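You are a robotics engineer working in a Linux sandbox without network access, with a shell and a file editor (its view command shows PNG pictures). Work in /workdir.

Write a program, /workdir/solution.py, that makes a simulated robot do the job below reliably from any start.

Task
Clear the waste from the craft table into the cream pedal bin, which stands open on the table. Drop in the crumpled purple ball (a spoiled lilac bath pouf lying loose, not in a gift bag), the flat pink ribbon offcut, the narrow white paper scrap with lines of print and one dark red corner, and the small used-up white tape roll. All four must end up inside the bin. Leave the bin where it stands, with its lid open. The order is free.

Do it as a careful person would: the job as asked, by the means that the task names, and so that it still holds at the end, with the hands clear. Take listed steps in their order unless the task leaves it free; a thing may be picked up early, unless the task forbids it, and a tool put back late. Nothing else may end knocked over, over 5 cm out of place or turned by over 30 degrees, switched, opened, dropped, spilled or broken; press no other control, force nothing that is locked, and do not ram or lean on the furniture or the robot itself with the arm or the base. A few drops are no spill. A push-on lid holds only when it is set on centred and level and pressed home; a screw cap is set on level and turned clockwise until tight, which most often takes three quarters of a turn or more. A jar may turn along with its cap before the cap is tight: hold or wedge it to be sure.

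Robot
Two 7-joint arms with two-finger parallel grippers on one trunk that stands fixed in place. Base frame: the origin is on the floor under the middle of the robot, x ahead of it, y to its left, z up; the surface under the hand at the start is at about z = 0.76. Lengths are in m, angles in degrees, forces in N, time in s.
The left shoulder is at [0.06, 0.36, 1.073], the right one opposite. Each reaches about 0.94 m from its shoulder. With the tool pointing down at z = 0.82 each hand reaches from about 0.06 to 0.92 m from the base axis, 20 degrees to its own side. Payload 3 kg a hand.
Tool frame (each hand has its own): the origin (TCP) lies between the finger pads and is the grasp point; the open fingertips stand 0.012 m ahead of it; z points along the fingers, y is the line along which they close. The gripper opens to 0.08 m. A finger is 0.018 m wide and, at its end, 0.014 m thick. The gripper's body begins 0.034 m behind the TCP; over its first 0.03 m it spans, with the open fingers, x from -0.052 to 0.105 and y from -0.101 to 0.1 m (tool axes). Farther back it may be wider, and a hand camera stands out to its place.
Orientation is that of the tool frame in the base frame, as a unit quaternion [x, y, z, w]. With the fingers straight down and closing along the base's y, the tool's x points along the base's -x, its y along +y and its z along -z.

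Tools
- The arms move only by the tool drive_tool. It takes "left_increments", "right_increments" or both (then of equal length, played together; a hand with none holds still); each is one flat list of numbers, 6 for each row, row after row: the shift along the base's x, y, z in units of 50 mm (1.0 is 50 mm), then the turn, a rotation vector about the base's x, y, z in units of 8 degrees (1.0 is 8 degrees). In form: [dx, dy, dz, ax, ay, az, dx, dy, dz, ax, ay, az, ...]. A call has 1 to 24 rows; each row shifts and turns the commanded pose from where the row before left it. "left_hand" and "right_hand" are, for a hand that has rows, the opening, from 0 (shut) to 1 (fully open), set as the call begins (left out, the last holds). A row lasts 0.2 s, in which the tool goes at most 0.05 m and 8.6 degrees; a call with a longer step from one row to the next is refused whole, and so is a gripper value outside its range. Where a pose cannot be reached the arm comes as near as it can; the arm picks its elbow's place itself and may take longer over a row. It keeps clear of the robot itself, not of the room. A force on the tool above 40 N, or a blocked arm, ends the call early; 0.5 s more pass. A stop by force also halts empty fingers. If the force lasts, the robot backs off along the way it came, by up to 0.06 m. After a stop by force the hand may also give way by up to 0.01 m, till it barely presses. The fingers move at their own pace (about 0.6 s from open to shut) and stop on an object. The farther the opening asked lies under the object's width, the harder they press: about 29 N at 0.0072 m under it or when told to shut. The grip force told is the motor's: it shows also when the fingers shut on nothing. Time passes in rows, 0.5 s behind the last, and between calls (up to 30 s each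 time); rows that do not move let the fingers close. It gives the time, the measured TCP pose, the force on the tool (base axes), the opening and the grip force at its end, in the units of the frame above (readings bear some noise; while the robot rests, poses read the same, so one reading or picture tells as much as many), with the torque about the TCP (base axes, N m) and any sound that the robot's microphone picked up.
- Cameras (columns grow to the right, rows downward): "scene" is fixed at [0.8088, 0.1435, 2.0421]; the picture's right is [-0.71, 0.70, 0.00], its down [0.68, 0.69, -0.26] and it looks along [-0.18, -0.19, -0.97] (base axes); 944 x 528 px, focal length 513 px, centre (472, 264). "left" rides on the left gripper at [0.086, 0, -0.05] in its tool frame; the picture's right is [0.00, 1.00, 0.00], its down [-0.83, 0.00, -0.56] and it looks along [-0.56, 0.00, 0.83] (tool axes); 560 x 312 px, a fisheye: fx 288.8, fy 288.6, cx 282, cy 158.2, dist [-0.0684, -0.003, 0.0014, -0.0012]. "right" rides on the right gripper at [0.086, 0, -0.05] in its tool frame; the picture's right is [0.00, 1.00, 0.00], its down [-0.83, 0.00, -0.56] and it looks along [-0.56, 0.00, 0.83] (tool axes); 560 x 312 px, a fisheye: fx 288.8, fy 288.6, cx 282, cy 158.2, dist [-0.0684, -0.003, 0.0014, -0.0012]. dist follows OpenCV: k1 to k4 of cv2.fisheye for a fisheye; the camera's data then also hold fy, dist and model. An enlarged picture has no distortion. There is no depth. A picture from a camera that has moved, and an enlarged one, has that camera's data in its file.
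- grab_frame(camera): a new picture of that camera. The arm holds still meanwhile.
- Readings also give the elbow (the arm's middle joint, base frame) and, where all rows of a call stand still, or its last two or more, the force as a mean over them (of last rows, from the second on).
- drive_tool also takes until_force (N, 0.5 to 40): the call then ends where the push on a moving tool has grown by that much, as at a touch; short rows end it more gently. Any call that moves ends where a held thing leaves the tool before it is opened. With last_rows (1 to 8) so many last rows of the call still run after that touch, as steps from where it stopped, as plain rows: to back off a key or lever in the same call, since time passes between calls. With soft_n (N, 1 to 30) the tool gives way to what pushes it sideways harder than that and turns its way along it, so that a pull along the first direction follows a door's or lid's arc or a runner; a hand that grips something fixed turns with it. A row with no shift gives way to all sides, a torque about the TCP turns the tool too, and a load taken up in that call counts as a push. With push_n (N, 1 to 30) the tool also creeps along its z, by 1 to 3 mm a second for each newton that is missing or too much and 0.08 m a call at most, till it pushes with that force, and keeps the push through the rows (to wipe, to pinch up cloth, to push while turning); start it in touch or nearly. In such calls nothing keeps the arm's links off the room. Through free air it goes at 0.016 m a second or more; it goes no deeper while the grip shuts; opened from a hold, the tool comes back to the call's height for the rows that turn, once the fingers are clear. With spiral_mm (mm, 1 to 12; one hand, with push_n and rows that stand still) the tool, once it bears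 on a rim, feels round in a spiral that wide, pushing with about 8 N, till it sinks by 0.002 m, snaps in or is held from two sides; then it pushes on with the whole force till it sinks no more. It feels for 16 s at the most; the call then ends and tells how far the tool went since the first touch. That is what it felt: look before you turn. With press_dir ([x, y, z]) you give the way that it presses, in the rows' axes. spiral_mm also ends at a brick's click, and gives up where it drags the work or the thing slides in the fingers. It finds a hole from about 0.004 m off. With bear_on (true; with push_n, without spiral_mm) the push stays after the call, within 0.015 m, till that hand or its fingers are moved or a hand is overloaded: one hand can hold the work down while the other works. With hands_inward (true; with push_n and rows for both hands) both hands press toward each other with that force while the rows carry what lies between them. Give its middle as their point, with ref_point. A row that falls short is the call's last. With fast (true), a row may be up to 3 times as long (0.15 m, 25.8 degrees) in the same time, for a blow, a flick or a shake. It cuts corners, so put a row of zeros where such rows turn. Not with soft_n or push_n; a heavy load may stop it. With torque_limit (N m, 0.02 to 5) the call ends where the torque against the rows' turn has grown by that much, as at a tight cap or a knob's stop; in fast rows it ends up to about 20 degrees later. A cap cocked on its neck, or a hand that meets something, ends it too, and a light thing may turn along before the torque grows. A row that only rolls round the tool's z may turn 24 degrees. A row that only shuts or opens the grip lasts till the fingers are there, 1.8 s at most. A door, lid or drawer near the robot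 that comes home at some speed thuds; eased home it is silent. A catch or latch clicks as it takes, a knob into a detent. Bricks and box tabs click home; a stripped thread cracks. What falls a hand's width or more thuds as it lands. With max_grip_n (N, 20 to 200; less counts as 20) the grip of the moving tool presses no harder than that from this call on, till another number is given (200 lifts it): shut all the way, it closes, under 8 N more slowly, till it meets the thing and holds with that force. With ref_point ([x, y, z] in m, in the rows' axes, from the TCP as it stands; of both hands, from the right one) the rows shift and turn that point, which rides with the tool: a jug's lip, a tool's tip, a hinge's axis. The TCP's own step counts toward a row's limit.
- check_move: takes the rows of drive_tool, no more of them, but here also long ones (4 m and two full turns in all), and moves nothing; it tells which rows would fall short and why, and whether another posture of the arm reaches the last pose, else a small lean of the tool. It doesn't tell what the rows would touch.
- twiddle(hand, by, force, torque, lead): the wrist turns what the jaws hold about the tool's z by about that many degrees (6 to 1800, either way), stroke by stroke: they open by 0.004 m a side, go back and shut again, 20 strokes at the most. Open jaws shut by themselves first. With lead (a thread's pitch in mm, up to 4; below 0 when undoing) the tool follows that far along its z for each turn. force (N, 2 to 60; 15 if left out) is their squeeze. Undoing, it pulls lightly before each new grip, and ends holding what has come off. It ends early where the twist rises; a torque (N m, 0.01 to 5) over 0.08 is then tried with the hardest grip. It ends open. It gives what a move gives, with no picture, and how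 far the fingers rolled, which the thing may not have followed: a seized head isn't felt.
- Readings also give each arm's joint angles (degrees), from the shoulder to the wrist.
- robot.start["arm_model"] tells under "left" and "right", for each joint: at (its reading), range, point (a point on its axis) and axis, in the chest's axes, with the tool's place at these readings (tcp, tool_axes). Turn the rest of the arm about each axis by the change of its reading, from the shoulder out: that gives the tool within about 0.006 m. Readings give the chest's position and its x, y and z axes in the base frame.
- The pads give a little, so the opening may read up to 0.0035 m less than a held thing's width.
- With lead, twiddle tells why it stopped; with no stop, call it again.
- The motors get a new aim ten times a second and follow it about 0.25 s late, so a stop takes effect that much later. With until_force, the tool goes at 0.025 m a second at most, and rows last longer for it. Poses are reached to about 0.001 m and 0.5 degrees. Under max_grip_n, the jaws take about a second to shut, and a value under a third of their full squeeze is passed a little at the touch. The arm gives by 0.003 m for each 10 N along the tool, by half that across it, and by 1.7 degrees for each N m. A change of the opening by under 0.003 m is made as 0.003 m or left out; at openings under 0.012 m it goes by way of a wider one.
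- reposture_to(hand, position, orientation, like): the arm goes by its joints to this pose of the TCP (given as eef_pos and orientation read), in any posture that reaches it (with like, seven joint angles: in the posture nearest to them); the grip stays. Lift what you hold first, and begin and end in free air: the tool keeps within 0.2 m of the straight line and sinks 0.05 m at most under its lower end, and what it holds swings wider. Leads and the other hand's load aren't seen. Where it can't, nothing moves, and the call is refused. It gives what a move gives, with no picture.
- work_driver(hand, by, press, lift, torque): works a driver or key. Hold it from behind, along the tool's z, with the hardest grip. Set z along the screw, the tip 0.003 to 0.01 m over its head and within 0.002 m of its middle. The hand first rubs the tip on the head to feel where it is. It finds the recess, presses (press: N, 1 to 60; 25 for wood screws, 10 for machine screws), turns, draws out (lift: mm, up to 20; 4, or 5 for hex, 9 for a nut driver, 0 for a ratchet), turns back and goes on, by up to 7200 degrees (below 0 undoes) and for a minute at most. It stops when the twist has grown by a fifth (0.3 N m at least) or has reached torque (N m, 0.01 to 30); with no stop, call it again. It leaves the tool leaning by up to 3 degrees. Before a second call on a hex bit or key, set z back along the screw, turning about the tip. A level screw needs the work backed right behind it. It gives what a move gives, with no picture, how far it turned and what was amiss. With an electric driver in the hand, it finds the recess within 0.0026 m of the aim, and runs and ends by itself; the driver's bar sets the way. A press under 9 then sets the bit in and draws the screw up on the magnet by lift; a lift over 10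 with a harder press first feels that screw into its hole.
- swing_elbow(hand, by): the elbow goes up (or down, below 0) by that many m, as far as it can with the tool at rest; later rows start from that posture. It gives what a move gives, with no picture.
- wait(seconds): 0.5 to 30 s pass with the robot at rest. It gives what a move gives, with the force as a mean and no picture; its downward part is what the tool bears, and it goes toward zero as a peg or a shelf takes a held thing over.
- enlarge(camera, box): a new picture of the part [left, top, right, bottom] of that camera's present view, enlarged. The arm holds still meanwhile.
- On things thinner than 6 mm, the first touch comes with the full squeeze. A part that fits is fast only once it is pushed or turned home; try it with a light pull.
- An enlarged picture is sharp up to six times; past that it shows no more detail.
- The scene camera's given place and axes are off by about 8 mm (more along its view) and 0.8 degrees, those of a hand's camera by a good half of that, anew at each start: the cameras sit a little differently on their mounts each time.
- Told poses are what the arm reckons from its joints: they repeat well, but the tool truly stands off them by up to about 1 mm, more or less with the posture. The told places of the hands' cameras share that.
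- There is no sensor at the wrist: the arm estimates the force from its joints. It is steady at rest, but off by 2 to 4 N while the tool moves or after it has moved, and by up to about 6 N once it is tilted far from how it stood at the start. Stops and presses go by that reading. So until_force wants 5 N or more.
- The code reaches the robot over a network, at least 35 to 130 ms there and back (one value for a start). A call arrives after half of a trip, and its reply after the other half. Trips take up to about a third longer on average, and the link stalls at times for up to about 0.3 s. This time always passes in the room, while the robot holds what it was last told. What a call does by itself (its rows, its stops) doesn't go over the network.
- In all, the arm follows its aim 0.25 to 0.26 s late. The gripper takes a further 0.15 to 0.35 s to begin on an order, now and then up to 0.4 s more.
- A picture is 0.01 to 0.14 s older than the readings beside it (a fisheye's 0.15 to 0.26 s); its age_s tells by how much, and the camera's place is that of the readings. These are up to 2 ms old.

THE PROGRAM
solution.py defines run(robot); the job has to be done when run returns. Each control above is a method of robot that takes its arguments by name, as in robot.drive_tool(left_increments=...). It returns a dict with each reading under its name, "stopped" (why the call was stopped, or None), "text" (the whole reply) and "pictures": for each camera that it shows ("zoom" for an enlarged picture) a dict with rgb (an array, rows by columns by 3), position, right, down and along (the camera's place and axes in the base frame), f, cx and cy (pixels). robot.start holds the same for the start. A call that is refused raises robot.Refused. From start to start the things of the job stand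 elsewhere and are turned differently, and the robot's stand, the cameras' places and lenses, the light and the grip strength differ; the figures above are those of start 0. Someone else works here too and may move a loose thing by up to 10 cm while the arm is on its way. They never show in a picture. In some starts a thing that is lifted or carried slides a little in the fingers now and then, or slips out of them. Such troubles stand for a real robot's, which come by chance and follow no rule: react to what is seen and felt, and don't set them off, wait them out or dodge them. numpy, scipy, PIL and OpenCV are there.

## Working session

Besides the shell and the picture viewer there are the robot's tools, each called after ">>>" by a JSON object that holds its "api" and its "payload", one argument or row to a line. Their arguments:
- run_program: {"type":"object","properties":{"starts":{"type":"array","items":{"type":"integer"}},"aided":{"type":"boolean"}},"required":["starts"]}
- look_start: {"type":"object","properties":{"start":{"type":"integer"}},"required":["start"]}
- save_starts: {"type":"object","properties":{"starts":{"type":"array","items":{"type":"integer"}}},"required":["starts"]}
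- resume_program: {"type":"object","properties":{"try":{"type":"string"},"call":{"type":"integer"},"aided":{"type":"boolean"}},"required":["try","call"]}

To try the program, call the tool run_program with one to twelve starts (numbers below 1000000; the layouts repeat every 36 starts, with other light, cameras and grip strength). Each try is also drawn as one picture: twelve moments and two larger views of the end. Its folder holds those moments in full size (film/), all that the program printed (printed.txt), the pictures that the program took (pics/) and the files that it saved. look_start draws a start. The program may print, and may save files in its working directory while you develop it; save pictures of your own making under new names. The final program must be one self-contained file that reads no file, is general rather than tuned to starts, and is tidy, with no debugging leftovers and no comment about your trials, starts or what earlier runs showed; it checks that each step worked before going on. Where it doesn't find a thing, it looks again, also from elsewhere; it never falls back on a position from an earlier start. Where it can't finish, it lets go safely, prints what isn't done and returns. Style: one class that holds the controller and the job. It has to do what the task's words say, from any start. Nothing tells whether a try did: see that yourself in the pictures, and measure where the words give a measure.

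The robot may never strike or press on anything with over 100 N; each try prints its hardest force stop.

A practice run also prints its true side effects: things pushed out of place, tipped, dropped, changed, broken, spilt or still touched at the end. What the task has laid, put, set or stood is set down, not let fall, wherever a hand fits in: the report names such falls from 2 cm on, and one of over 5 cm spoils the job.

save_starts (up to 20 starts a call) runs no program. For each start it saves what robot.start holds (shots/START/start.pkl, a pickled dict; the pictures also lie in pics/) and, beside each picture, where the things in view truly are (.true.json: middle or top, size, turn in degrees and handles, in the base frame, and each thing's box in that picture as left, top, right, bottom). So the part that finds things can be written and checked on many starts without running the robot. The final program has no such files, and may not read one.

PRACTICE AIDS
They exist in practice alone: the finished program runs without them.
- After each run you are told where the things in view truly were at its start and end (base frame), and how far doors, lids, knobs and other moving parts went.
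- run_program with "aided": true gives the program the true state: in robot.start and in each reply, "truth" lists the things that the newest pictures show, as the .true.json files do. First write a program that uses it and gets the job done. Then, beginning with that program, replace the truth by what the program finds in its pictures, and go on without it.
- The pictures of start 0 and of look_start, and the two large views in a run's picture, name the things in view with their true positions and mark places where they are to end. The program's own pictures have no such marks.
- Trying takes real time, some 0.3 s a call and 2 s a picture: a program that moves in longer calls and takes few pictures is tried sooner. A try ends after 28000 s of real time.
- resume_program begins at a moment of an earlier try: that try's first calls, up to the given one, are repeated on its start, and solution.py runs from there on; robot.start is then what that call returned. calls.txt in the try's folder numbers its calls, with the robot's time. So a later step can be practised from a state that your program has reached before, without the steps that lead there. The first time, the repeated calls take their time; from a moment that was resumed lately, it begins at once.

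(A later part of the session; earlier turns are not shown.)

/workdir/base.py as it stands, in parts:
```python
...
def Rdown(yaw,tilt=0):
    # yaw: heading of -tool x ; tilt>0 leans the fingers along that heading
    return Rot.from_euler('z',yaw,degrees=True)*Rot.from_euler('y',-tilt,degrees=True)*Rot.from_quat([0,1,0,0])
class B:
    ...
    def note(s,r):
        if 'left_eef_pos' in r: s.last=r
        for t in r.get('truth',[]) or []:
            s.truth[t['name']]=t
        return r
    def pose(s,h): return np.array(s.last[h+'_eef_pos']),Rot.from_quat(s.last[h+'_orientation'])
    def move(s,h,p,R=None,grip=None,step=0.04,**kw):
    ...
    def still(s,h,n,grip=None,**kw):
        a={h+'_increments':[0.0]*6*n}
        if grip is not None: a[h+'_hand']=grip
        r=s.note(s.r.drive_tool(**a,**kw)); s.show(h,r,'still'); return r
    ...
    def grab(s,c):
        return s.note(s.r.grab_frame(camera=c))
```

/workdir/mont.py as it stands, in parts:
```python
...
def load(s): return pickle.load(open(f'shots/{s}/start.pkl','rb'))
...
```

>>> {"api": "run_program", "payload": {
  "starts": [3],
  "aided": true
}}

```text
start 3: the program ran to its end; ended at 11 s after 15 calls; force stops 0; side effects: none; picture: runs/003_start3/film.png
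truly, at the start (base frame, m): packed bath pouf middle [0.552, -0.321, 0.772], turned 0.0 degrees; pedal bin middle [0.544, 0.004, 0.933], turned 4.0 degrees; paper scrap middle [0.733, -0.352, 0.761], its own corners [[0.779, -0.316, 0.76], [0.674, -0.35, 0.76], [0.686, -0.388, 0.76], [0.791, -0.354, 0.76]], 100% lying open; ribbon offcut middle [0.74, -0.217, 0.762]; tape roll middle [0.691, 0.224, 0.769], turned -145.0 degrees; pedal bin lid middle [0.534, 0.152, 1.234], turned to 94.0 degrees (shut 0.0, open 94.0); empty gift bag back handle middle [0.515, -0.548, 1.007], turned -88.0 degrees; empty gift bag front handle middle [0.515, -0.581, 1.001], turned -90.0 degrees
truly, at the end (base frame, m): packed bath pouf middle [0.552, -0.321, 0.772], turned 0.0 degrees; pedal bin middle [0.544, 0.004, 0.933], turned 4.0 degrees; paper scrap middle [0.733, -0.352, 0.761], its own corners [[0.779, -0.316, 0.76], [0.674, -0.35, 0.76], [0.686, -0.388, 0.76], [0.791, -0.354, 0.76]], 100% lying open; ribbon offcut middle [0.74, -0.217, 0.762]; tape roll middle [0.691, 0.224, 0.769], turned -145.0 degrees; pedal bin lid middle [0.534, 0.152, 1.234], turned to 94.0 degrees (shut 0.0, open 94.0); pedal middle [0.554, -0.146, 0.799], turned to -0.0 degrees (shut 0.0, open 6.0); water glass middle [0.4, -0.483, 0.813], turned -90.0 degrees; soap box middle [0.765, -0.406, 0.79], turned -164.0 degrees; paint pen cap middle [0.744, -0.47, 0.921], turned -90.0 degrees; empty gift bag middle [0.515, -0.565, 0.861]; paint pen cap middle [0.727, -0.518, 0.921], turned -90.0 degrees; paint pen middle [0.735, -0.514, 0.87], turned -90.0 degrees; empty gift bag back handle middle [0.515, -0.548, 1.007], turned -88.0 degrees; pen cup middle [0.758, -0.504, 0.841], turned -90.0 degrees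; paint pen middle [0.783, -0.493, 0.869], turned -89.0 degrees
truly, parts that move: pedal bin lid turns from 0 (shut) to 94 (open) degrees: 94 at the start, 94 to 94 on the way, 94 at the end; pedal turns from 0 (shut) to 6 (open) degrees: -0 at the start, -0 to -0 on the way, -0 at the end; turntable plate turns from 0 (shut) to 360 (open) degrees: 0 at the start, 0 to 0 on the way, 0 at the end
 f, cx and cy of its own
{'position': array([0.7772, 0.126 , 1.9864]), 'right': array([-0.6335,  0.7737,  0.    ]), 'down': array([ 0.7316,  0.599 , -0.3254]), 'along': array([-0.2518, -0.2061, -0.9456]), 'f': 3633.3, 'cx': 1181.9, 'cy': -217.1, 'age_s': 0.04, 'rgb': (528, 944, 3)}
dict_keys(['stopped', 'text', '5.87 times; it has an f, cx and cy of its own', 'truth', 'pictures'])
5.87 times; it has an f, cx and cy of its own
{'position': array([0.7772, 0.126 , 1.9864]), 'right': array([-0.6335,  0.7737,  0.    ]), 'down': array([ 0.7316,  0.599 , -0.3254]), 'along': array([-0.2518, -0.2061, -0.9456]), 'f': 3633.3, 'cx': 61.3, 'cy': -968.0, 'age_s': 0.05, 'rgb': (528, 944, 3)}
dict_keys(['stopped', 'text', '5.87 times; it has an f, cx and cy of its own', 'truth', 'pictures'])
move t 1.7 [0.4998, -0.3599, 1.3005] F [-0.4, 2.1, 0.2] gap 0.0799 gf 0.1 q [2.0, -19.0, -1.6, 105.1, -0.4, 94.0, 0.4] stop None []
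t: 1.7
left_eef_pos: [0.4639, 0.1431, 1.3457]
left_orientation: [0.0, 1.0, 0.0, 0.0]
left_contact_force: [0.2, 0.8, -2.1]
left_moment: [-0.24, -0.02, -0.05]
left_finger_gap: 0.0799
left_grasp_force: 0.1
left_joint angles: [17.4, -13.2, 8.9, 92.2, 2.1, 100.9, 26.5]
left_elbow: [0.0632, 0.3459, 1.399]
right_eef_pos: [0.4998, -0.3599, 1.3005]
right_orientation: [0.0, 1.0, 0.001, -0.001]
right_contact_force: [-0.4, 2.1, 0.2]
right_moment: [-0.2, 0.16, 0.27]
right_finger_gap: 0.0799
right_grasp_force: 0.1
right_joint angles: [2.0, -19.0, -1.6, 105.1, -0.4, 94.0, 0.4]
right_elbow: [0.035, -0.3629, 1.399]
right joints allow a turn about the tool's z of: [120.0, -220.0]
chest position: [-0.0002, 0.0003, 1.0729]
chest axes: [[1.0, 0.0, 0.0002], [0.0, 1.0, -0.0001], [-0.0002, 0.0001, 1.0]]
move t 5.2 [0.7391, -0.2185, 1.0005] F [0.2, 1.4, -0.4] gap 0.0799 gf 0.0 q [8.4, 29.2, 4.2, 87.8, -2.3, 63.0, 13.1] stop None []
move t 7.5 [0.7401, -0.2152, 0.85] F [-1.0, 0.2, 0.0] gap 0.0799 gf 0.1 q [9.0, 41.1, 3.5, 91.7, -3.2, 47.3, 13.9] stop None []
taken
{'position': array([ 0.6535, -0.2155,  0.9001]), 'right': array([ 6.0e-04,  1.0e+00, -1.2e-03]), 'down': array([8.271e-01, 2.000e-04, 5.620e-01]), 'along': array([ 0.562 , -0.0014, -0.8271]), 'f': 501.5, 'cx': 284.8, 'cy': 284.6, 'age_s': 0.218, 'rgb': (560, 560, 3)}
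move t 9.3 [0.732, -0.3534, 0.8797] F [-0.4, 0.8, 0.2] gap 0.0799 gf 0.0 q [-1.2, 34.4, 2.1, 98.4, -1.6, 47.3, 1.6] stop None []
move t 11.0 [0.5528, -0.3203, 0.8803] F [0.3, 0.3, 0.3] gap 0.0799 gf 0.1 q [1.1, 9.6, 3.4, 138.8, -1.2, 31.4, 5.5] stop None []
```

```bash
cd /workdir; ls runs runs/*; ls runs/003_start3/pics; cat runs/003_start3/calls.txt; cat > m.py <<'E'
import cv2,sys,numpy as np
def mont(ims,cols,out,w=None):
    H=max(i.shape[0] for i in ims);W=max(i.shape[1] for i in ims)
    rows=(len(ims)+cols-1)//cols
    M=np.zeros((rows*H,cols*W,3),np.uint8)
    for k,i in enumerate(ims):
        if i.ndim==2: i=cv2.cvtColor(i,cv2.COLOR_GRAY2BGR)
        M[k//cols*H:k//cols*H+i.shape[0],k%cols*W:k%cols*W+i.shape[1]]=i
    if w: M=cv2.resize(M,(w,int(M.shape[0]*w/M.shape[1])),interpolation=cv2.INTER_AREA)
    cv2.imwrite(out,M)
if __name__=='__main__':
    mont([cv2.imread(f) for f in sys.argv[4:]],int(sys.argv[2]),sys.argv[1],int(sys.argv[3]) or None)
E
python3 m.py v/a.png 2 1400 runs/003_start3/pics/*zoom*.png
```

```text
runs:
003_start3

runs/003_start3:
calls.txt
film
film.png
pics
printed.txt
solution.py
000_left.json
000_left.png
000_right.json
000_right.png
000_scene.json
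000_scene.png
001_zoom.json
001_zoom.png
002_zoom.json
002_zoom.png
003_zoom.json
003_zoom.png
004_zoom.json
004_zoom.png
008_right.json
008_right.png
010_right.json
010_right.png
011_zoom.json
011_zoom.png
013_right.json
013_right.png
016_right.json
016_right.png
017_scene.json
017_scene.png
1 0.1 s enlarge
2 0.2 s enlarge
3 0.3 s enlarge
4 0.4 s enlarge
5 1.7 s drive_tool
6 5.2 s drive_tool
7 5.3 s grab_frame
8 7.5 s drive_tool
9 7.6 s grab_frame
10 7.7 s enlarge
11 9.3 s drive_tool
12 9.4 s grab_frame
13 11.0 s drive_tool
14 11.1 s grab_frame
15 11.2 s grab_frame
```

View /workdir/v/a.png

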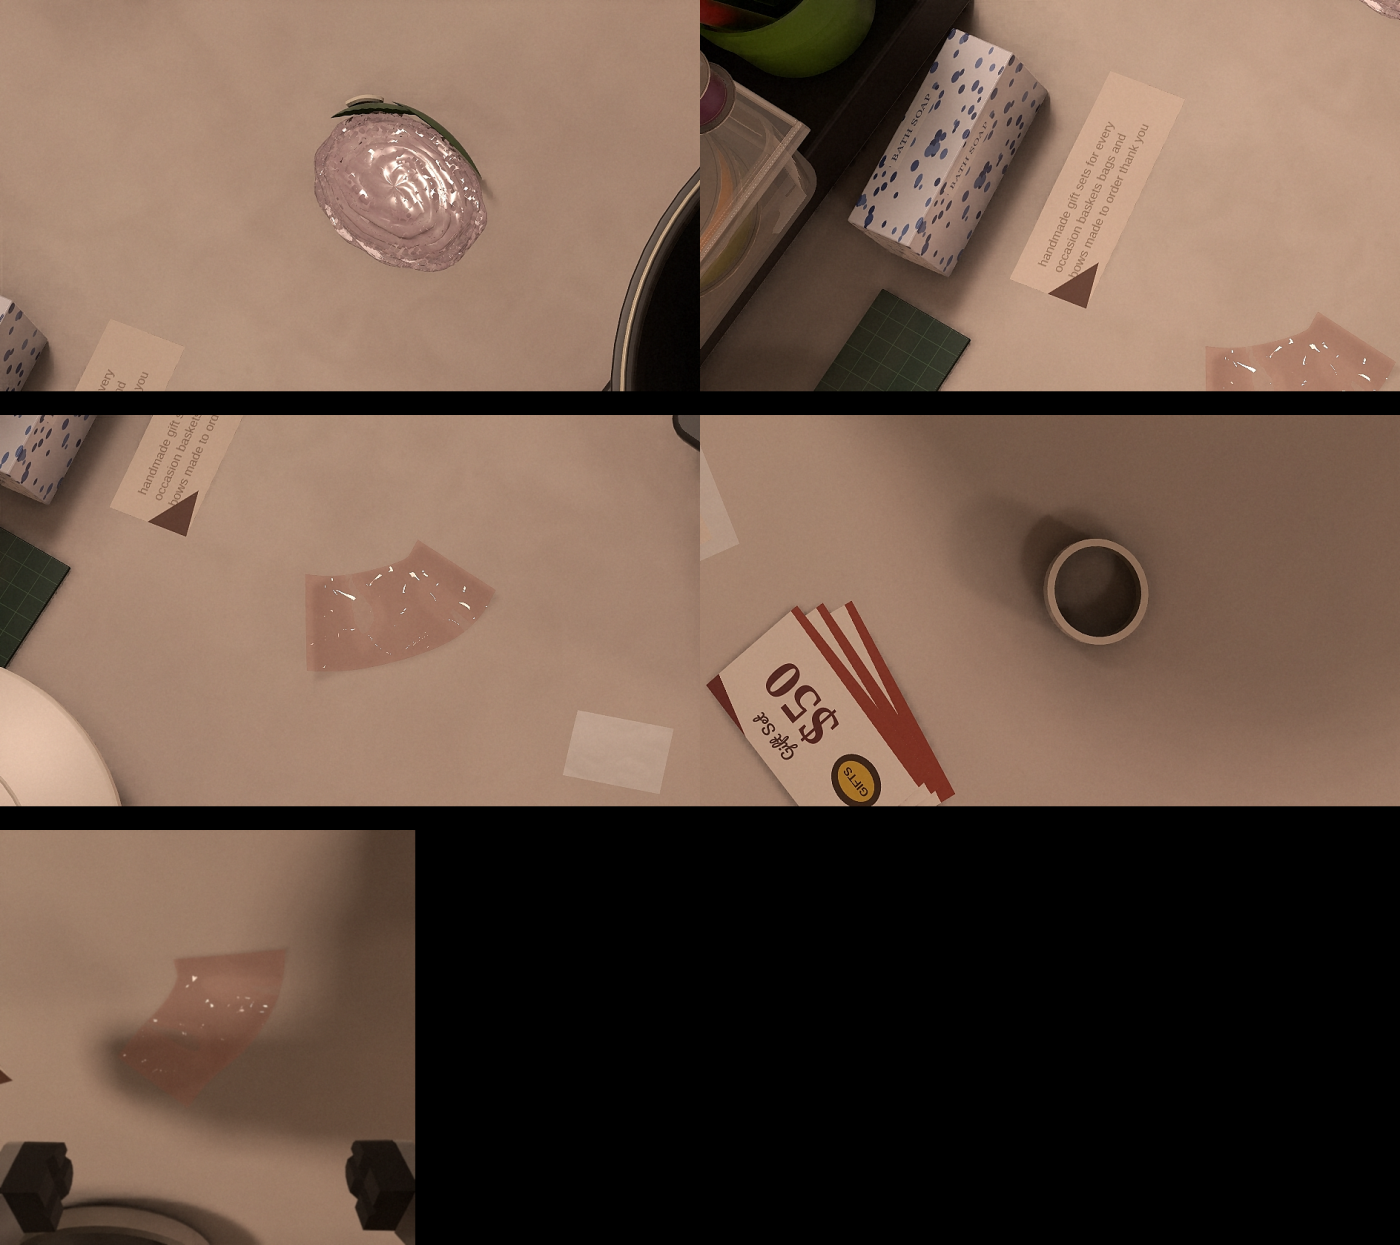

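```bash
cd /workdir; python3 m.py v/a.png 2 0 runs/003_start3/pics/0{08,10,13,16}_right.png; ls runs/003_start3/film; head -c 1500 runs/003_start3/printed.txt
```

```text
00_0s.png
01_0s.png
02_5s.png
03_5s.png
04_5s.png
05_11s.png
06_11s.png
07_11s.png
08_11s.png
09_11s.png
10_11s.png
11_11s.png
[{'name': 'packed bath pouf', 'centre': [0.552, -0.321, 0.772], 'size': [0.07, 0.024, 0.096], 'yaw': 0.0, 'tilt': 93, 'foot_top_z': [0.752, 0.792]}, {'name': 'pedal bin', 'centre': [0.544, 0.004, 0.933], 'size': [0.25, 0.25, 0.345], 'yaw': 4.0, 'tilt': 0, 'foot_top_z': [0.76, 1.105]}, {'name': 'paper scrap', 'centre': [0.733, -0.352, 0.761], 'corners': [[0.791, -0.354, 0.76], [0.779, -0.316, 0.76], [0.674, -0.35, 0.76], [0.686, -0.388, 0.76]], 'top_z': 0.761, 'own_corners': [[0.779, -0.316, 0.76], [0.674, -0.35, 0.76], [0.686, -0.388, 0.76], [0.791, -0.354, 0.76]], 'lies_open': 1.0}, {'name': 'ribbon offcut', 'centre': [0.74, -0.217, 0.762], 'corners': [[0.789, -0.226, 0.77], [0.707, -0.185, 0.766], [0.712, -0.229, 0.764], [0.757, -0.257, 0.769]], 'top_z': 0.77}, {'name': 'tape roll', 'centre': [0.691, 0.224, 0.769], 'size': [0.043, 0.043, 0.019], 'yaw': -145.0, 'tilt': 0, 'foot_top_z': [0.76, 0.779]}, {'name': 'pedal bin lid', 'centre': [0.534, 0.152, 1.234], 'handles': [[0.534, 0.149, 1.37]], 'moves': 'turns', 'axis': [-1.0, -0.07, 0.0], 'pivot': [0.535, 0.129, 1.109], 'now': 94.0, 'shut_open': [0.0, 94.0]}, {'name': 'empty gift bag back handle', 'centre': [0.515, -0.548, 1.007], 'size': [0.033, 0.091, 0.15], 'yaw': -88.0, 'tilt': 1, 'foot_top_z': [0.932, 1.083]}, {'name': 'empty gift bag front handle', 'centre': [0.515, -0.581, 1.001], 'size': [0.031, 0.091, 0.139], 'yaw': -90.0, 'tilt': 3, 'foot_top_z': [0.931, 1.072]}]
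5.87 times; it has an f, cx and cy of its own
{'posi
```

View /workdir/v/a.png

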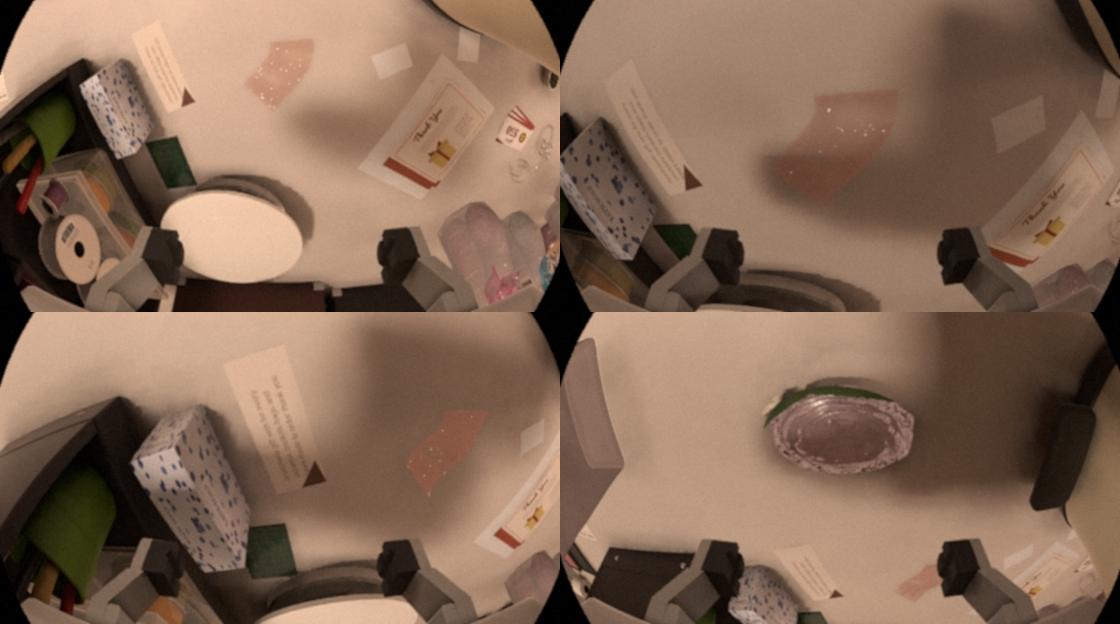

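View /workdir/runs/003_start3/film.png

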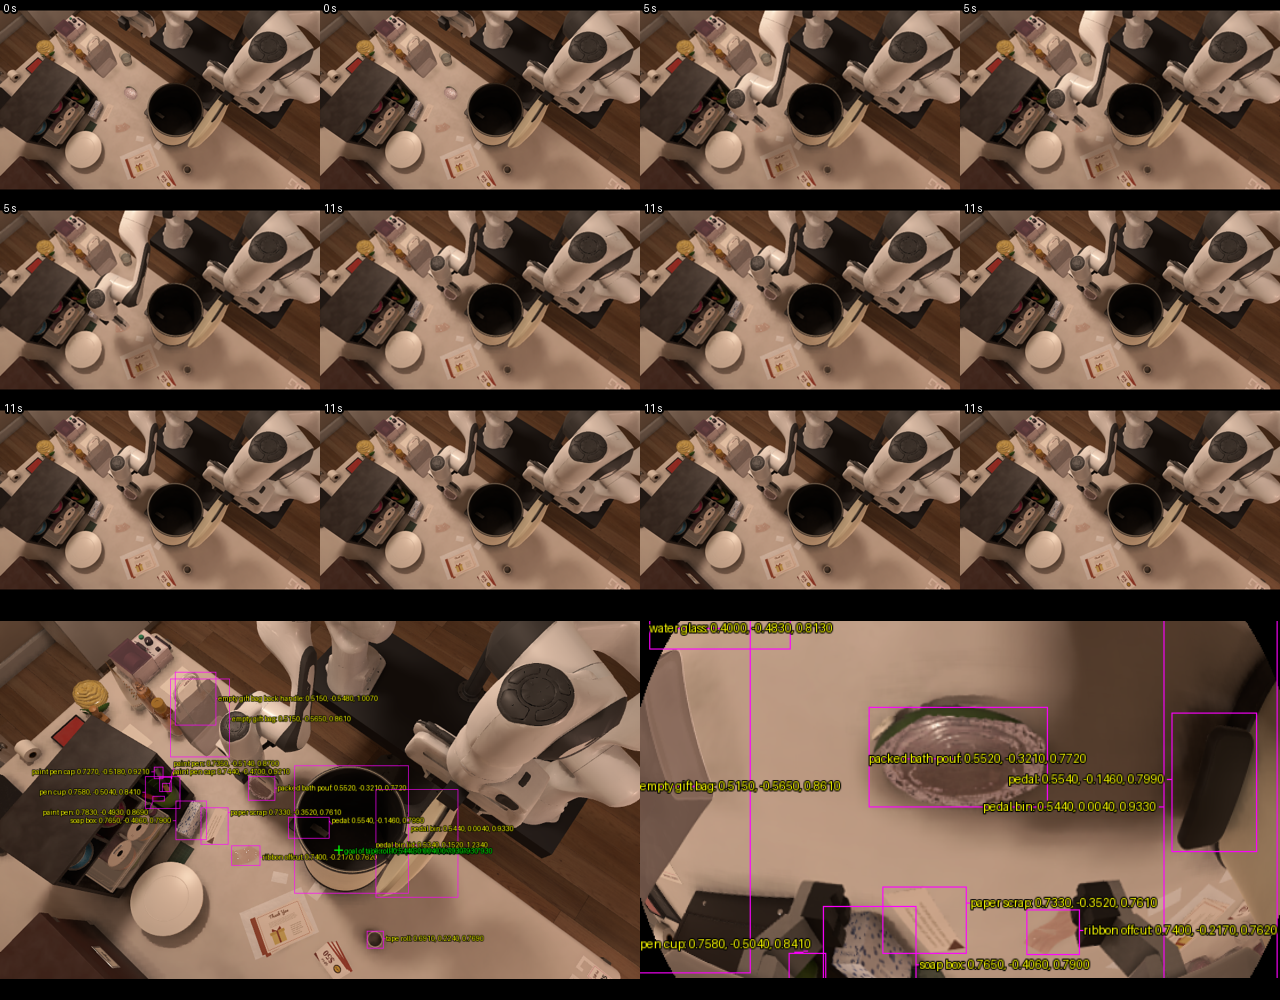

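```bash
cd /workdir; cat >> base.py <<'E'
    def zoom(s,p,hw=60):
        P=s.r.start['pictures']['scene']
        v=np.array(p)-P['position']
        u=P['cx']+P['f']*(v@P['right'])/(v@P['along']); w=P['cy']+P['f']*(v@P['down'])/(v@P['along'])
        u=np.clip(u,hw,944-hw); w=np.clip(w,hw*0.56,528-hw*0.56)
        return s.note(s.r.enlarge(camera='scene',box=[int(u-hw),int(w-hw*0.56),int(u+hw),int(w+hw*0.56)]))
E
cat base.py > solution.py; cat >> solution.py <<'E'
def run(robot):
    b=B(robot)
    h='right'
    P=robot.start['pictures']['scene']
    p=np.array([0.72,-0.25,1.15])
    b.move(h,[0.55,-0.36,1.35])
    v=p-P['position']; v/=np.linalg.norm(v)
    z=np.array([1,0.,0]); z-=v*(z@v); z/=np.linalg.norm(z)
    b.move(h,[0.68,-0.3,1.3],Rdown(0,45))
    R=Rot.from_matrix(np.c_[v,np.cross(z,v),z])
    b.move(h,p,R); b.zoom(p-0.1*z,200); print(b.last['text'])
    R2=R*Rot.from_euler('z',90,degrees=True)
    b.move(h,p,R2); b.zoom(p-0.1*z,200); print(b.last['text'])
    b.still(h,1,grip=0.0); b.zoom(p-0.03*z,100)
    b.move(h,p,R); b.zoom(p-0.03*z,100); b.grab(h)
    b.still(h,1,grip=1.0); b.zoom(p-0.03*z,100); b.grab(h)
E
```

```text
(no output)
```

>>> {"api": "run_program", "payload": {
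  "starts": [3]
}}

```text
start 3: the program ran to its end; ended at 18 s after 14 calls; force stops 0; side effects: none; picture: runs/004_start3/film.png
truly, at the start (base frame, m): packed bath pouf middle [0.552, -0.321, 0.772], turned 0.0 degrees; pedal bin middle [0.544, 0.004, 0.933], turned 4.0 degrees; paper scrap middle [0.733, -0.352, 0.761], its own corners [[0.779, -0.316, 0.76], [0.674, -0.35, 0.76], [0.686, -0.388, 0.76], [0.791, -0.354, 0.76]], 100% lying open; ribbon offcut middle [0.74, -0.217, 0.762]; tape roll middle [0.691, 0.224, 0.769], turned -145.0 degrees; pedal bin lid middle [0.534, 0.152, 1.234], turned to 94.0 degrees (shut 0.0, open 94.0); empty gift bag back handle middle [0.515, -0.548, 1.007], turned -88.0 degrees; empty gift bag front handle middle [0.515, -0.581, 1.001], turned -90.0 degrees
truly, at the end (base frame, m): packed bath pouf middle [0.552, -0.321, 0.772], turned 0.0 degrees; pedal bin middle [0.544, 0.004, 0.933], turned 4.0 degrees; paper scrap middle [0.733, -0.352, 0.761], its own corners [[0.779, -0.316, 0.76], [0.674, -0.35, 0.76], [0.686, -0.388, 0.76], [0.791, -0.354, 0.76]], 100% lying open; ribbon offcut middle [0.74, -0.217, 0.762]; tape roll middle [0.691, 0.224, 0.769], turned -145.0 degrees; pedal bin lid middle [0.534, 0.152, 1.234], turned to 94.0 degrees (shut 0.0, open 94.0); paint pen cap middle [0.744, -0.47, 0.921], turned -90.0 degrees; ribbon spool middle [0.882, -0.491, 1.014], turned -90.0 degrees; paint pen cap middle [0.793, -0.49, 0.921], turned -89.0 degrees; ribbon spool middle [0.873, -0.462, 0.92], turned -176.0 degrees; ribbon spool middle [0.818, -0.47, 0.895], turned -90.0 degrees; paint pen cap middle [0.727, -0.518, 0.921], turned -90.0 degrees; paint pen middle [0.748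, -0.479, 0.87], turned -90.0 degrees; paint pen cap middle [0.773, -0.539, 0.921], turned -90.0 degrees; paint pen middle [0.783, -0.493, 0.869], turned -89.0 degrees; ribbon spool middle [0.952, -0.45, 0.92], turned 9.0 degrees
truly, parts that move: pedal bin lid turns from 0 (shut) to 94 (open) degrees: 94 at the start, 94 to 94 on the way, 94 at the end
[2.2, -10.6, 3.5, 114.6, -6.9, 31.5, 10.5] stop None []
move t 9.3 [0.7199, -0.2503, 1.1502] F [0.8, 3.0, 1.8] gap 0.0799 gf 0.1 q [107.4, -35.1, -89.6, 124.2, -155.2, 45.5, 101.9] stop None []
t: 9.3
left_eef_pos: [0.4643, 0.143, 1.3455]
left_orientation: [0.0, 1.0, 0.0, 0.0]
left_contact_force: [-0.6, -0.3, -1.9]
left_moment: [-0.12, -0.09, -0.18]
left_finger_gap: 0.0799
left_grasp_force: 0.2
left_joint angles: [17.4, -13.2, 8.9, 92.2, 2.1, 100.9, 26.5]
left_elbow: [0.0632, 0.3459, 1.399]
right_eef_pos: [0.7199, -0.2503, 1.1502]
right_orientation: [-0.143, 0.711, -0.152, 0.671]
right_contact_force: [0.8, 3.0, 1.8]
right_moment: [0.14, 0.31, -0.24]
right_finger_gap: 0.0799
right_grasp_force: 0.1
right_joint angles: [107.4, -35.1, -89.6, 124.2, -155.2, 45.5, 101.9]
right_elbow: [0.1931, -0.508, 1.332]
right joints allow a turn about the tool's z of: [50.0, -340.0]
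chest position: [0.0002, 0.0001, 1.0729]
chest axes: [[1.0, 0.0001, -0.0001], [-0.0001, 1.0, 0.0001], [0.0001, -0.0001, 1.0]]
move t 11.8 [0.7197, -0.2501, 1.1516] F [-0.2, 3.0, 1.6] gap 0.0799 gf 0.1 q [111.1, -84.8, -80.7, 128.1, -163.3, 61.7, 118.6] stop None []
t: 11.8
left_eef_pos: [0.464, 0.1428, 1.3457]
left_orientation: [0.0, 1.0, 0.0, 0.0]
left_contact_force: [0.6, 0.8, -0.9]
left_moment: [-0.21, -0.12, -0.12]
left_finger_gap: 0.0799
left_grasp_force: 0.1
left_joint angles: [17.4, -13.2, 8.9, 92.2, 2.1, 100.9, 26.5]
left_elbow: [0.0632, 0.3459, 1.399]
right_eef_pos: [0.7197, -0.2501, 1.1516]
right_orientation: [0.23, 0.695, 0.201, 0.651]
right_contact_force: [-0.2, 3.0, 1.6]
right_moment: [-0.08, 0.36, -0.13]
right_finger_gap: 0.0799
right_grasp_force: 0.1
right_joint angles: [111.1, -84.8, -80.7, 128.1, -163.3, 61.7, 118.6]
right_elbow: [0.2491, -0.623, 1.115]
right hand out of reach, approached as far as the arm can: row 9 (row 9: joint 5, 7 at its end (1 is at the shoulder); short by 0.002 m and 8.0 degrees)
right joints allow a turn about the tool's z of: [0.0, -360.0]
chest position: [-0.0, 0.0001, 1.0729]
chest axes: [[1.0, 0.0, 0.0], [0.0, 1.0, 0.0001], [0.0, -0.0001, 1.0]]
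still t 13.7 [0.7197, -0.2499, 1.1516] F [-0.2, 2.4, 1.4] gap 0.0 gf 24.8 q [111.1, -84.8, -80.7, 128.1, -163.3, 61.7, 118.6] stop None []
move t 16.1 [0.7201, -0.2498, 1.1498] F [0.2, 0.0, 1.8] gap 0.0 gf 25.1 q [108.3, -58.5, -85.3, 126.3, -158.4, 54.1, 81.8] stop None []
still t 17.9 [0.72, -0.2496, 1.1499] F [-0.2, -0.4, 1.5] gap 0.0799 gf 0.1 q [108.3, -58.5, -85.3, 126.3, -158.4, 54.2, 81.9] stop None []
```

```bash
cd /workdir; cat > hand.py <<'E'
import cv2,json,glob,numpy as np
from m import mont
from scipy.spatial.transform import Rotation as Rot
fs=sorted(glob.glob('runs/004_start3/pics/*zoom.png'))
poses=[([0.7199,-0.2503,1.1502],[-0.143,0.711,-0.152,0.671]),([0.7197,-0.2501,1.1516],[0.23,0.695,0.201,0.651])]
poses=[poses[0],poses[1],poses[1],poses[0],poses[0]]
ims=[]
for f,(p,q),ax in zip(fs,poses,[1,0,0,1,1]):
    c=json.load(open(f[:-3]+'json')); im=cv2.imread(f); R=Rot.from_quat(q).as_matrix()
    s=0.0007
    a,b=np.meshgrid(np.arange(-0.34,0.06,s),np.arange(-0.15,0.15,s))
    P=np.array(p)+a[...,None]*R[:,2]+b[...,None]*R[:,ax]-c['position']
    u=c['cx']+c['f']*(P@c['right'])/(P@c['along']);v=c['cy']+c['f']*(P@c['down'])/(P@c['along'])
    o=cv2.remap(im,u.astype('f'),v.astype('f'),cv2.INTER_LINEAR)
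    o=(255*(o/255)**0.7).astype(np.uint8)
    for z in np.arange(-0.3,0.06,0.05): cv2.line(o,(int((z+0.34)/s),0),(int((z+0.34)/s),500),(0,255,0),1)
    for z in np.arange(-0.1,0.11,0.05): cv2.line(o,(0,int((z+0.15)/s)),(600,int((z+0.15)/s)),(0,255,0),1)
    ims.append(o)
mont(ims[:4],2,'v/a.png')
E
python3 hand.py
```

```text
(no output)
```

View /workdir/v/a.png

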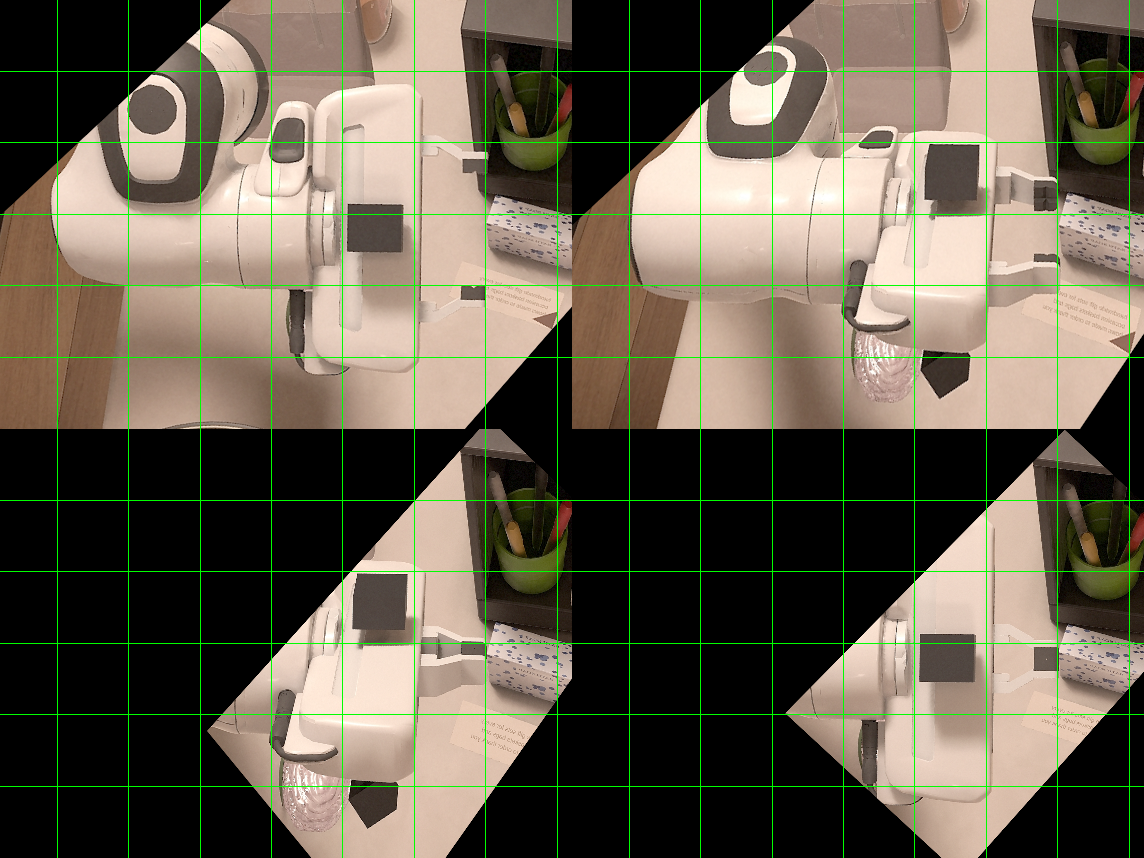

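```bash
cd /workdir; cat base.py > solution.py; cat >> solution.py <<'E'
def run(robot):
    b=B(robot)
    h='right'
    T=dict(b.truth)
    bc=np.array(T['pedal bin']['centre'])
    def drop(h,yaw):
        p,R=b.pose(h)
        b.move(h,[p[0],p[1],0.86]); b.grab(h); b.zoom(p,60)
        b.move(h,[p[0],p[1],1.22],Rdown(yaw)); b.grab(h)
        b.move(h,[bc[0],bc[1],1.22]); b.grab(h)
        b.move(h,[bc[0],bc[1],1.10]); b.grab(h)
        r=b.still(h,1,grip=1.0); print(r['text'][-300:]); b.grab(h)
        b.move(h,[bc[0],bc[1],1.22]); b.grab(h)
        b.move(h,[p[0],p[1],1.22])
    b.move(h,[0.55,-0.33,1.3])
    c=np.array(T['paper scrap']['centre'])+np.array([-0.309,0.951,0])*0.005
    b.move(h,[c[0],c[1],1.2],Rdown(-72),grip=0.7)
    b.move(h,[c[0],c[1],0.86]); b.grab(h)
    b.move(h,[c[0],c[1],0.785]); b.grab(h)
    b.move(h,[c[0],c[1],0.76],until_force=5,step=0.003); b.grab(h)
    r=b.still(h,3,push_n=6); print(r['text'][-300:])
    r=b.still(h,8,grip=0.0,push_n=6);print(r['text'][-300:]); b.grab(h)
    drop(h,-72)
    c=np.array(T['ribbon offcut']['centre'])
    b.move(h,[c[0],c[1],1.2],Rdown(-30),grip=1)
    b.move(h,[c[0],c[1],0.86]); b.grab(h)
    b.move(h,[c[0],c[1],0.785]); b.grab(h)
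    b.move(h,[c[0],c[1],0.76],until_force=5,step=0.003); b.grab(h)
    r=b.still(h,8,grip=0.0,push_n=3);print(r['text'][-300:]); b.grab(h)
    drop(h,-80)
    c=np.array(T['packed bath pouf']['centre'])
    b.move(h,[c[0],c[1],1.2],Rdown(-90),grip=1)
    b.move(h,[c[0],c[1],0.86]); b.grab(h)
    b.move(h,[c[0],c[1],0.81]); b.grab(h)
    b.move(h,[c[0],c[1],0.775],until_force=5,step=0.003); b.grab(h)
    r=b.still(h,1,grip=0.0); b.grab(h)
    drop(h,-80)
    b.zoom([bc[0],bc[1],0.9],100)
E
```

```text
(no output)
```

>>> {"api": "run_program", "payload": {
  "starts": [3],
  "aided": true
}}

```text
start 3: the program ran to its end; ended at 78 s after 72 calls; force stops 0; side effects: none; picture: runs/005_start3/film.png
truly, at the start (base frame, m): packed bath pouf middle [0.552, -0.321, 0.772], turned 0.0 degrees; pedal bin middle [0.544, 0.004, 0.933], turned 4.0 degrees; paper scrap middle [0.733, -0.352, 0.761], its own corners [[0.779, -0.316, 0.76], [0.674, -0.35, 0.76], [0.686, -0.388, 0.76], [0.791, -0.354, 0.76]], 100% lying open; ribbon offcut middle [0.74, -0.217, 0.762]; tape roll middle [0.691, 0.224, 0.769], turned -145.0 degrees; pedal bin lid middle [0.534, 0.152, 1.234], turned to 94.0 degrees (shut 0.0, open 94.0); empty gift bag back handle middle [0.515, -0.548, 1.007], turned -88.0 degrees; empty gift bag front handle middle [0.515, -0.581, 1.001], turned -90.0 degrees
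truly, at the end (base frame, m): packed bath pouf middle [0.47, -0.004, 0.795], turned 148.0 degrees; pedal bin middle [0.544, 0.004, 0.933], turned 4.0 degrees; paper scrap middle [0.733, -0.352, 0.761], its own corners [[0.779, -0.316, 0.76], [0.674, -0.35, 0.76], [0.686, -0.388, 0.76], [0.791, -0.354, 0.76]], 100% lying open; ribbon offcut middle [0.533, 0.007, 0.789]; tape roll middle [0.691, 0.224, 0.769], turned -145.0 degrees; pedal bin lid middle [0.534, 0.152, 1.234], turned to 94.0 degrees (shut 0.0, open 94.0); empty gift bag back handle middle [0.515, -0.548, 1.007], turned -88.0 degrees; empty gift bag front handle middle [0.515, -0.581, 1.001], turned -90.0 degrees; paint pen cap middle [0.744, -0.47, 0.921], turned -90.0 degrees; paint pen cap middle [0.727, -0.518, 0.921], turned -90.0 degrees; paint pen cap middle [0.793, -0.49, 0.921], turned -89.0 degrees; ribbon spool middle [0.882, -0.491, 1.014], turned -90.0 degrees; paint pen cap middle [0.773, -0.539, 0.921], turned -90.0 degrees; empty gift bag middle [0.515, -0.565, 0.861]; ribbon spool middle [0.818, -0.47, 0.895], turned -90.0 degrees; paint pen middle [0.735, -0.514, 0.87], turned -90.0 degrees
truly, parts that move: pedal bin lid turns from 0 (shut) to 94 (open) degrees: 94 at the start, 94 to 94 on the way, 94 at the end; pedal turns from 0 (shut) to 6 (open) degrees: -0 at the start, -0 to -0 on the way, -0 at the end; turntable plate turns from 0 (shut) to 360 (open) degrees: 0 at the start, 0 to 0 on the way, 0 at the end
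18.6] stop None []
_gap: 0.0799
right_grasp_force: 0.0
right_joint angles: [-3.1, 12.3, 41.8, 84.8, -8.0, 86.3, 118.6]
right_elbow: [0.19, -0.312, 1.369]
right joints allow a turn about the tool's z of: [0.0, -350.0]
chest position: [-0.0, 0.0002, 1.0729]
chest axes: [[1.0, 0.0, 0.0], [0.0, 1.0, 0.0], [0.0, 0.0, 1.0]]
move t 53.1 [0.5687, -0.0239, 1.2161] F [0.2, 0.0, 0.5] gap 0.0799 gf 0.1 q [-3.1, 12.3, 41.8, 84.8, -8.0, 86.3, 118.6] stop None []
move t 55.2 [0.7395, -0.2168, 1.2211] F [0.3, 0.0, 0.0] gap 0.0799 gf 0.0 q [-4.9, 34.7, 30.7, 50.2, -16.9, 98.9, 98.3] stop None []
move t 57.1 [0.5528, -0.3221, 1.1997] F [0.2, 1.5, 1.1] gap 0.0799 gf 0.1 q [-27.8, -14.4, 28.6, 113.5, 6.8, 78.9, 89.1] stop None []
move t 59.5 [0.552, -0.3198, 0.8605] F [0.7, 1.1, -1.0] gap 0.0799 gf 0.1 q [-23.3, 13.9, 26.6, 138.7, -13.3, 29.2, 104.5] stop None []
move t 60.7 [0.5523, -0.3217, 0.8096] F [-0.5, 1.1, 0.7] gap 0.0799 gf 0.0 q [-21.3, 22.0, 22.8, 137.4, -22.0, 23.4, 110.6] stop None []
move t 63.8 [0.5519, -0.3211, 0.7753] F [-0.2, 0.7, 2.1] gap 0.0799 gf 0.1 q [-7.9, 26.0, 10.2, 136.6, -15.1, 18.1, 106.0] stop None []
still t 65.6 [0.5519, -0.3211, 0.7753] F [0.0, 1.1, 2.2] gap 0.0673 gf 31.1 q [-7.9, 26.0, 10.2, 136.7, -15.2, 18.1, 106.0] stop None []
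move t 66.9 [0.5519, -0.3214, 0.8592] F [0.4, 0.5, -0.6] gap 0.0662 gf 29.2 q [-11.4, 12.9, 15.2, 138.9, -7.5, 28.6, 100.3] stop None []
move t 69.7 [0.552, -0.3207, 1.221] F [-0.5, -1.7, -0.3] gap 0.0662 gf 28.7 q [-11.2, -12.4, 14.1, 109.9, 2.8, 82.5, 82.1] stop None []
move t 72.2 [0.5444, -0.0195, 1.2191] F [0.1, -0.6, -0.1] gap 0.0662 gf 28.7 q [4.8, 7.0, 32.8, 89.1, -3.9, 85.2, 117.6] stop None []
move t 73.2 [0.5443, -0.0199, 1.2174] F [0.1, 0.3, 0.2] gap 0.0662 gf 28.4 q [4.7, 6.9, 32.7, 89.6, -3.9, 84.9, 117.5] stop None []
still t 74.5 [0.5443, -0.02, 1.2174] F [0.0, 0.4, 0.4] gap 0.0799 gf 0.1 q [4.7, 6.9, 32.7, 89.6, -3.9, 84.9, 117.5] stop None []

right_grasp_force: 0.1
right_joint angles: [4.7, 6.9, 32.7, 89.6, -3.9, 84.9, 117.5]
right_elbow: [0.163, -0.307, 1.3781]
right joints allow a turn about the tool's z of: [0.0, -330.0]
chest position: [-0.0, 0.0002, 1.0729]
chest axes: [[1.0, 0.0, 0.0], [0.0, 1.0, 0.0], [0.0, 0.0, 1.0]]
heard: thud
move t 75.4 [0.5443, -0.02, 1.2174] F [0.0, 0.1, 0.3] gap 0.0799 gf 0.0 q [4.7, 6.9, 32.7, 89.6, -3.9, 84.9, 117.5] stop None []
move t 77.7 [0.5512, -0.3201, 1.2194] F [-0.4, 1.4, -0.3] gap 0.0799 gf 0.1 q [-9.9, -12.6, 12.9, 110.4, 2.8, 82.0, 82.1] stop None []
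```

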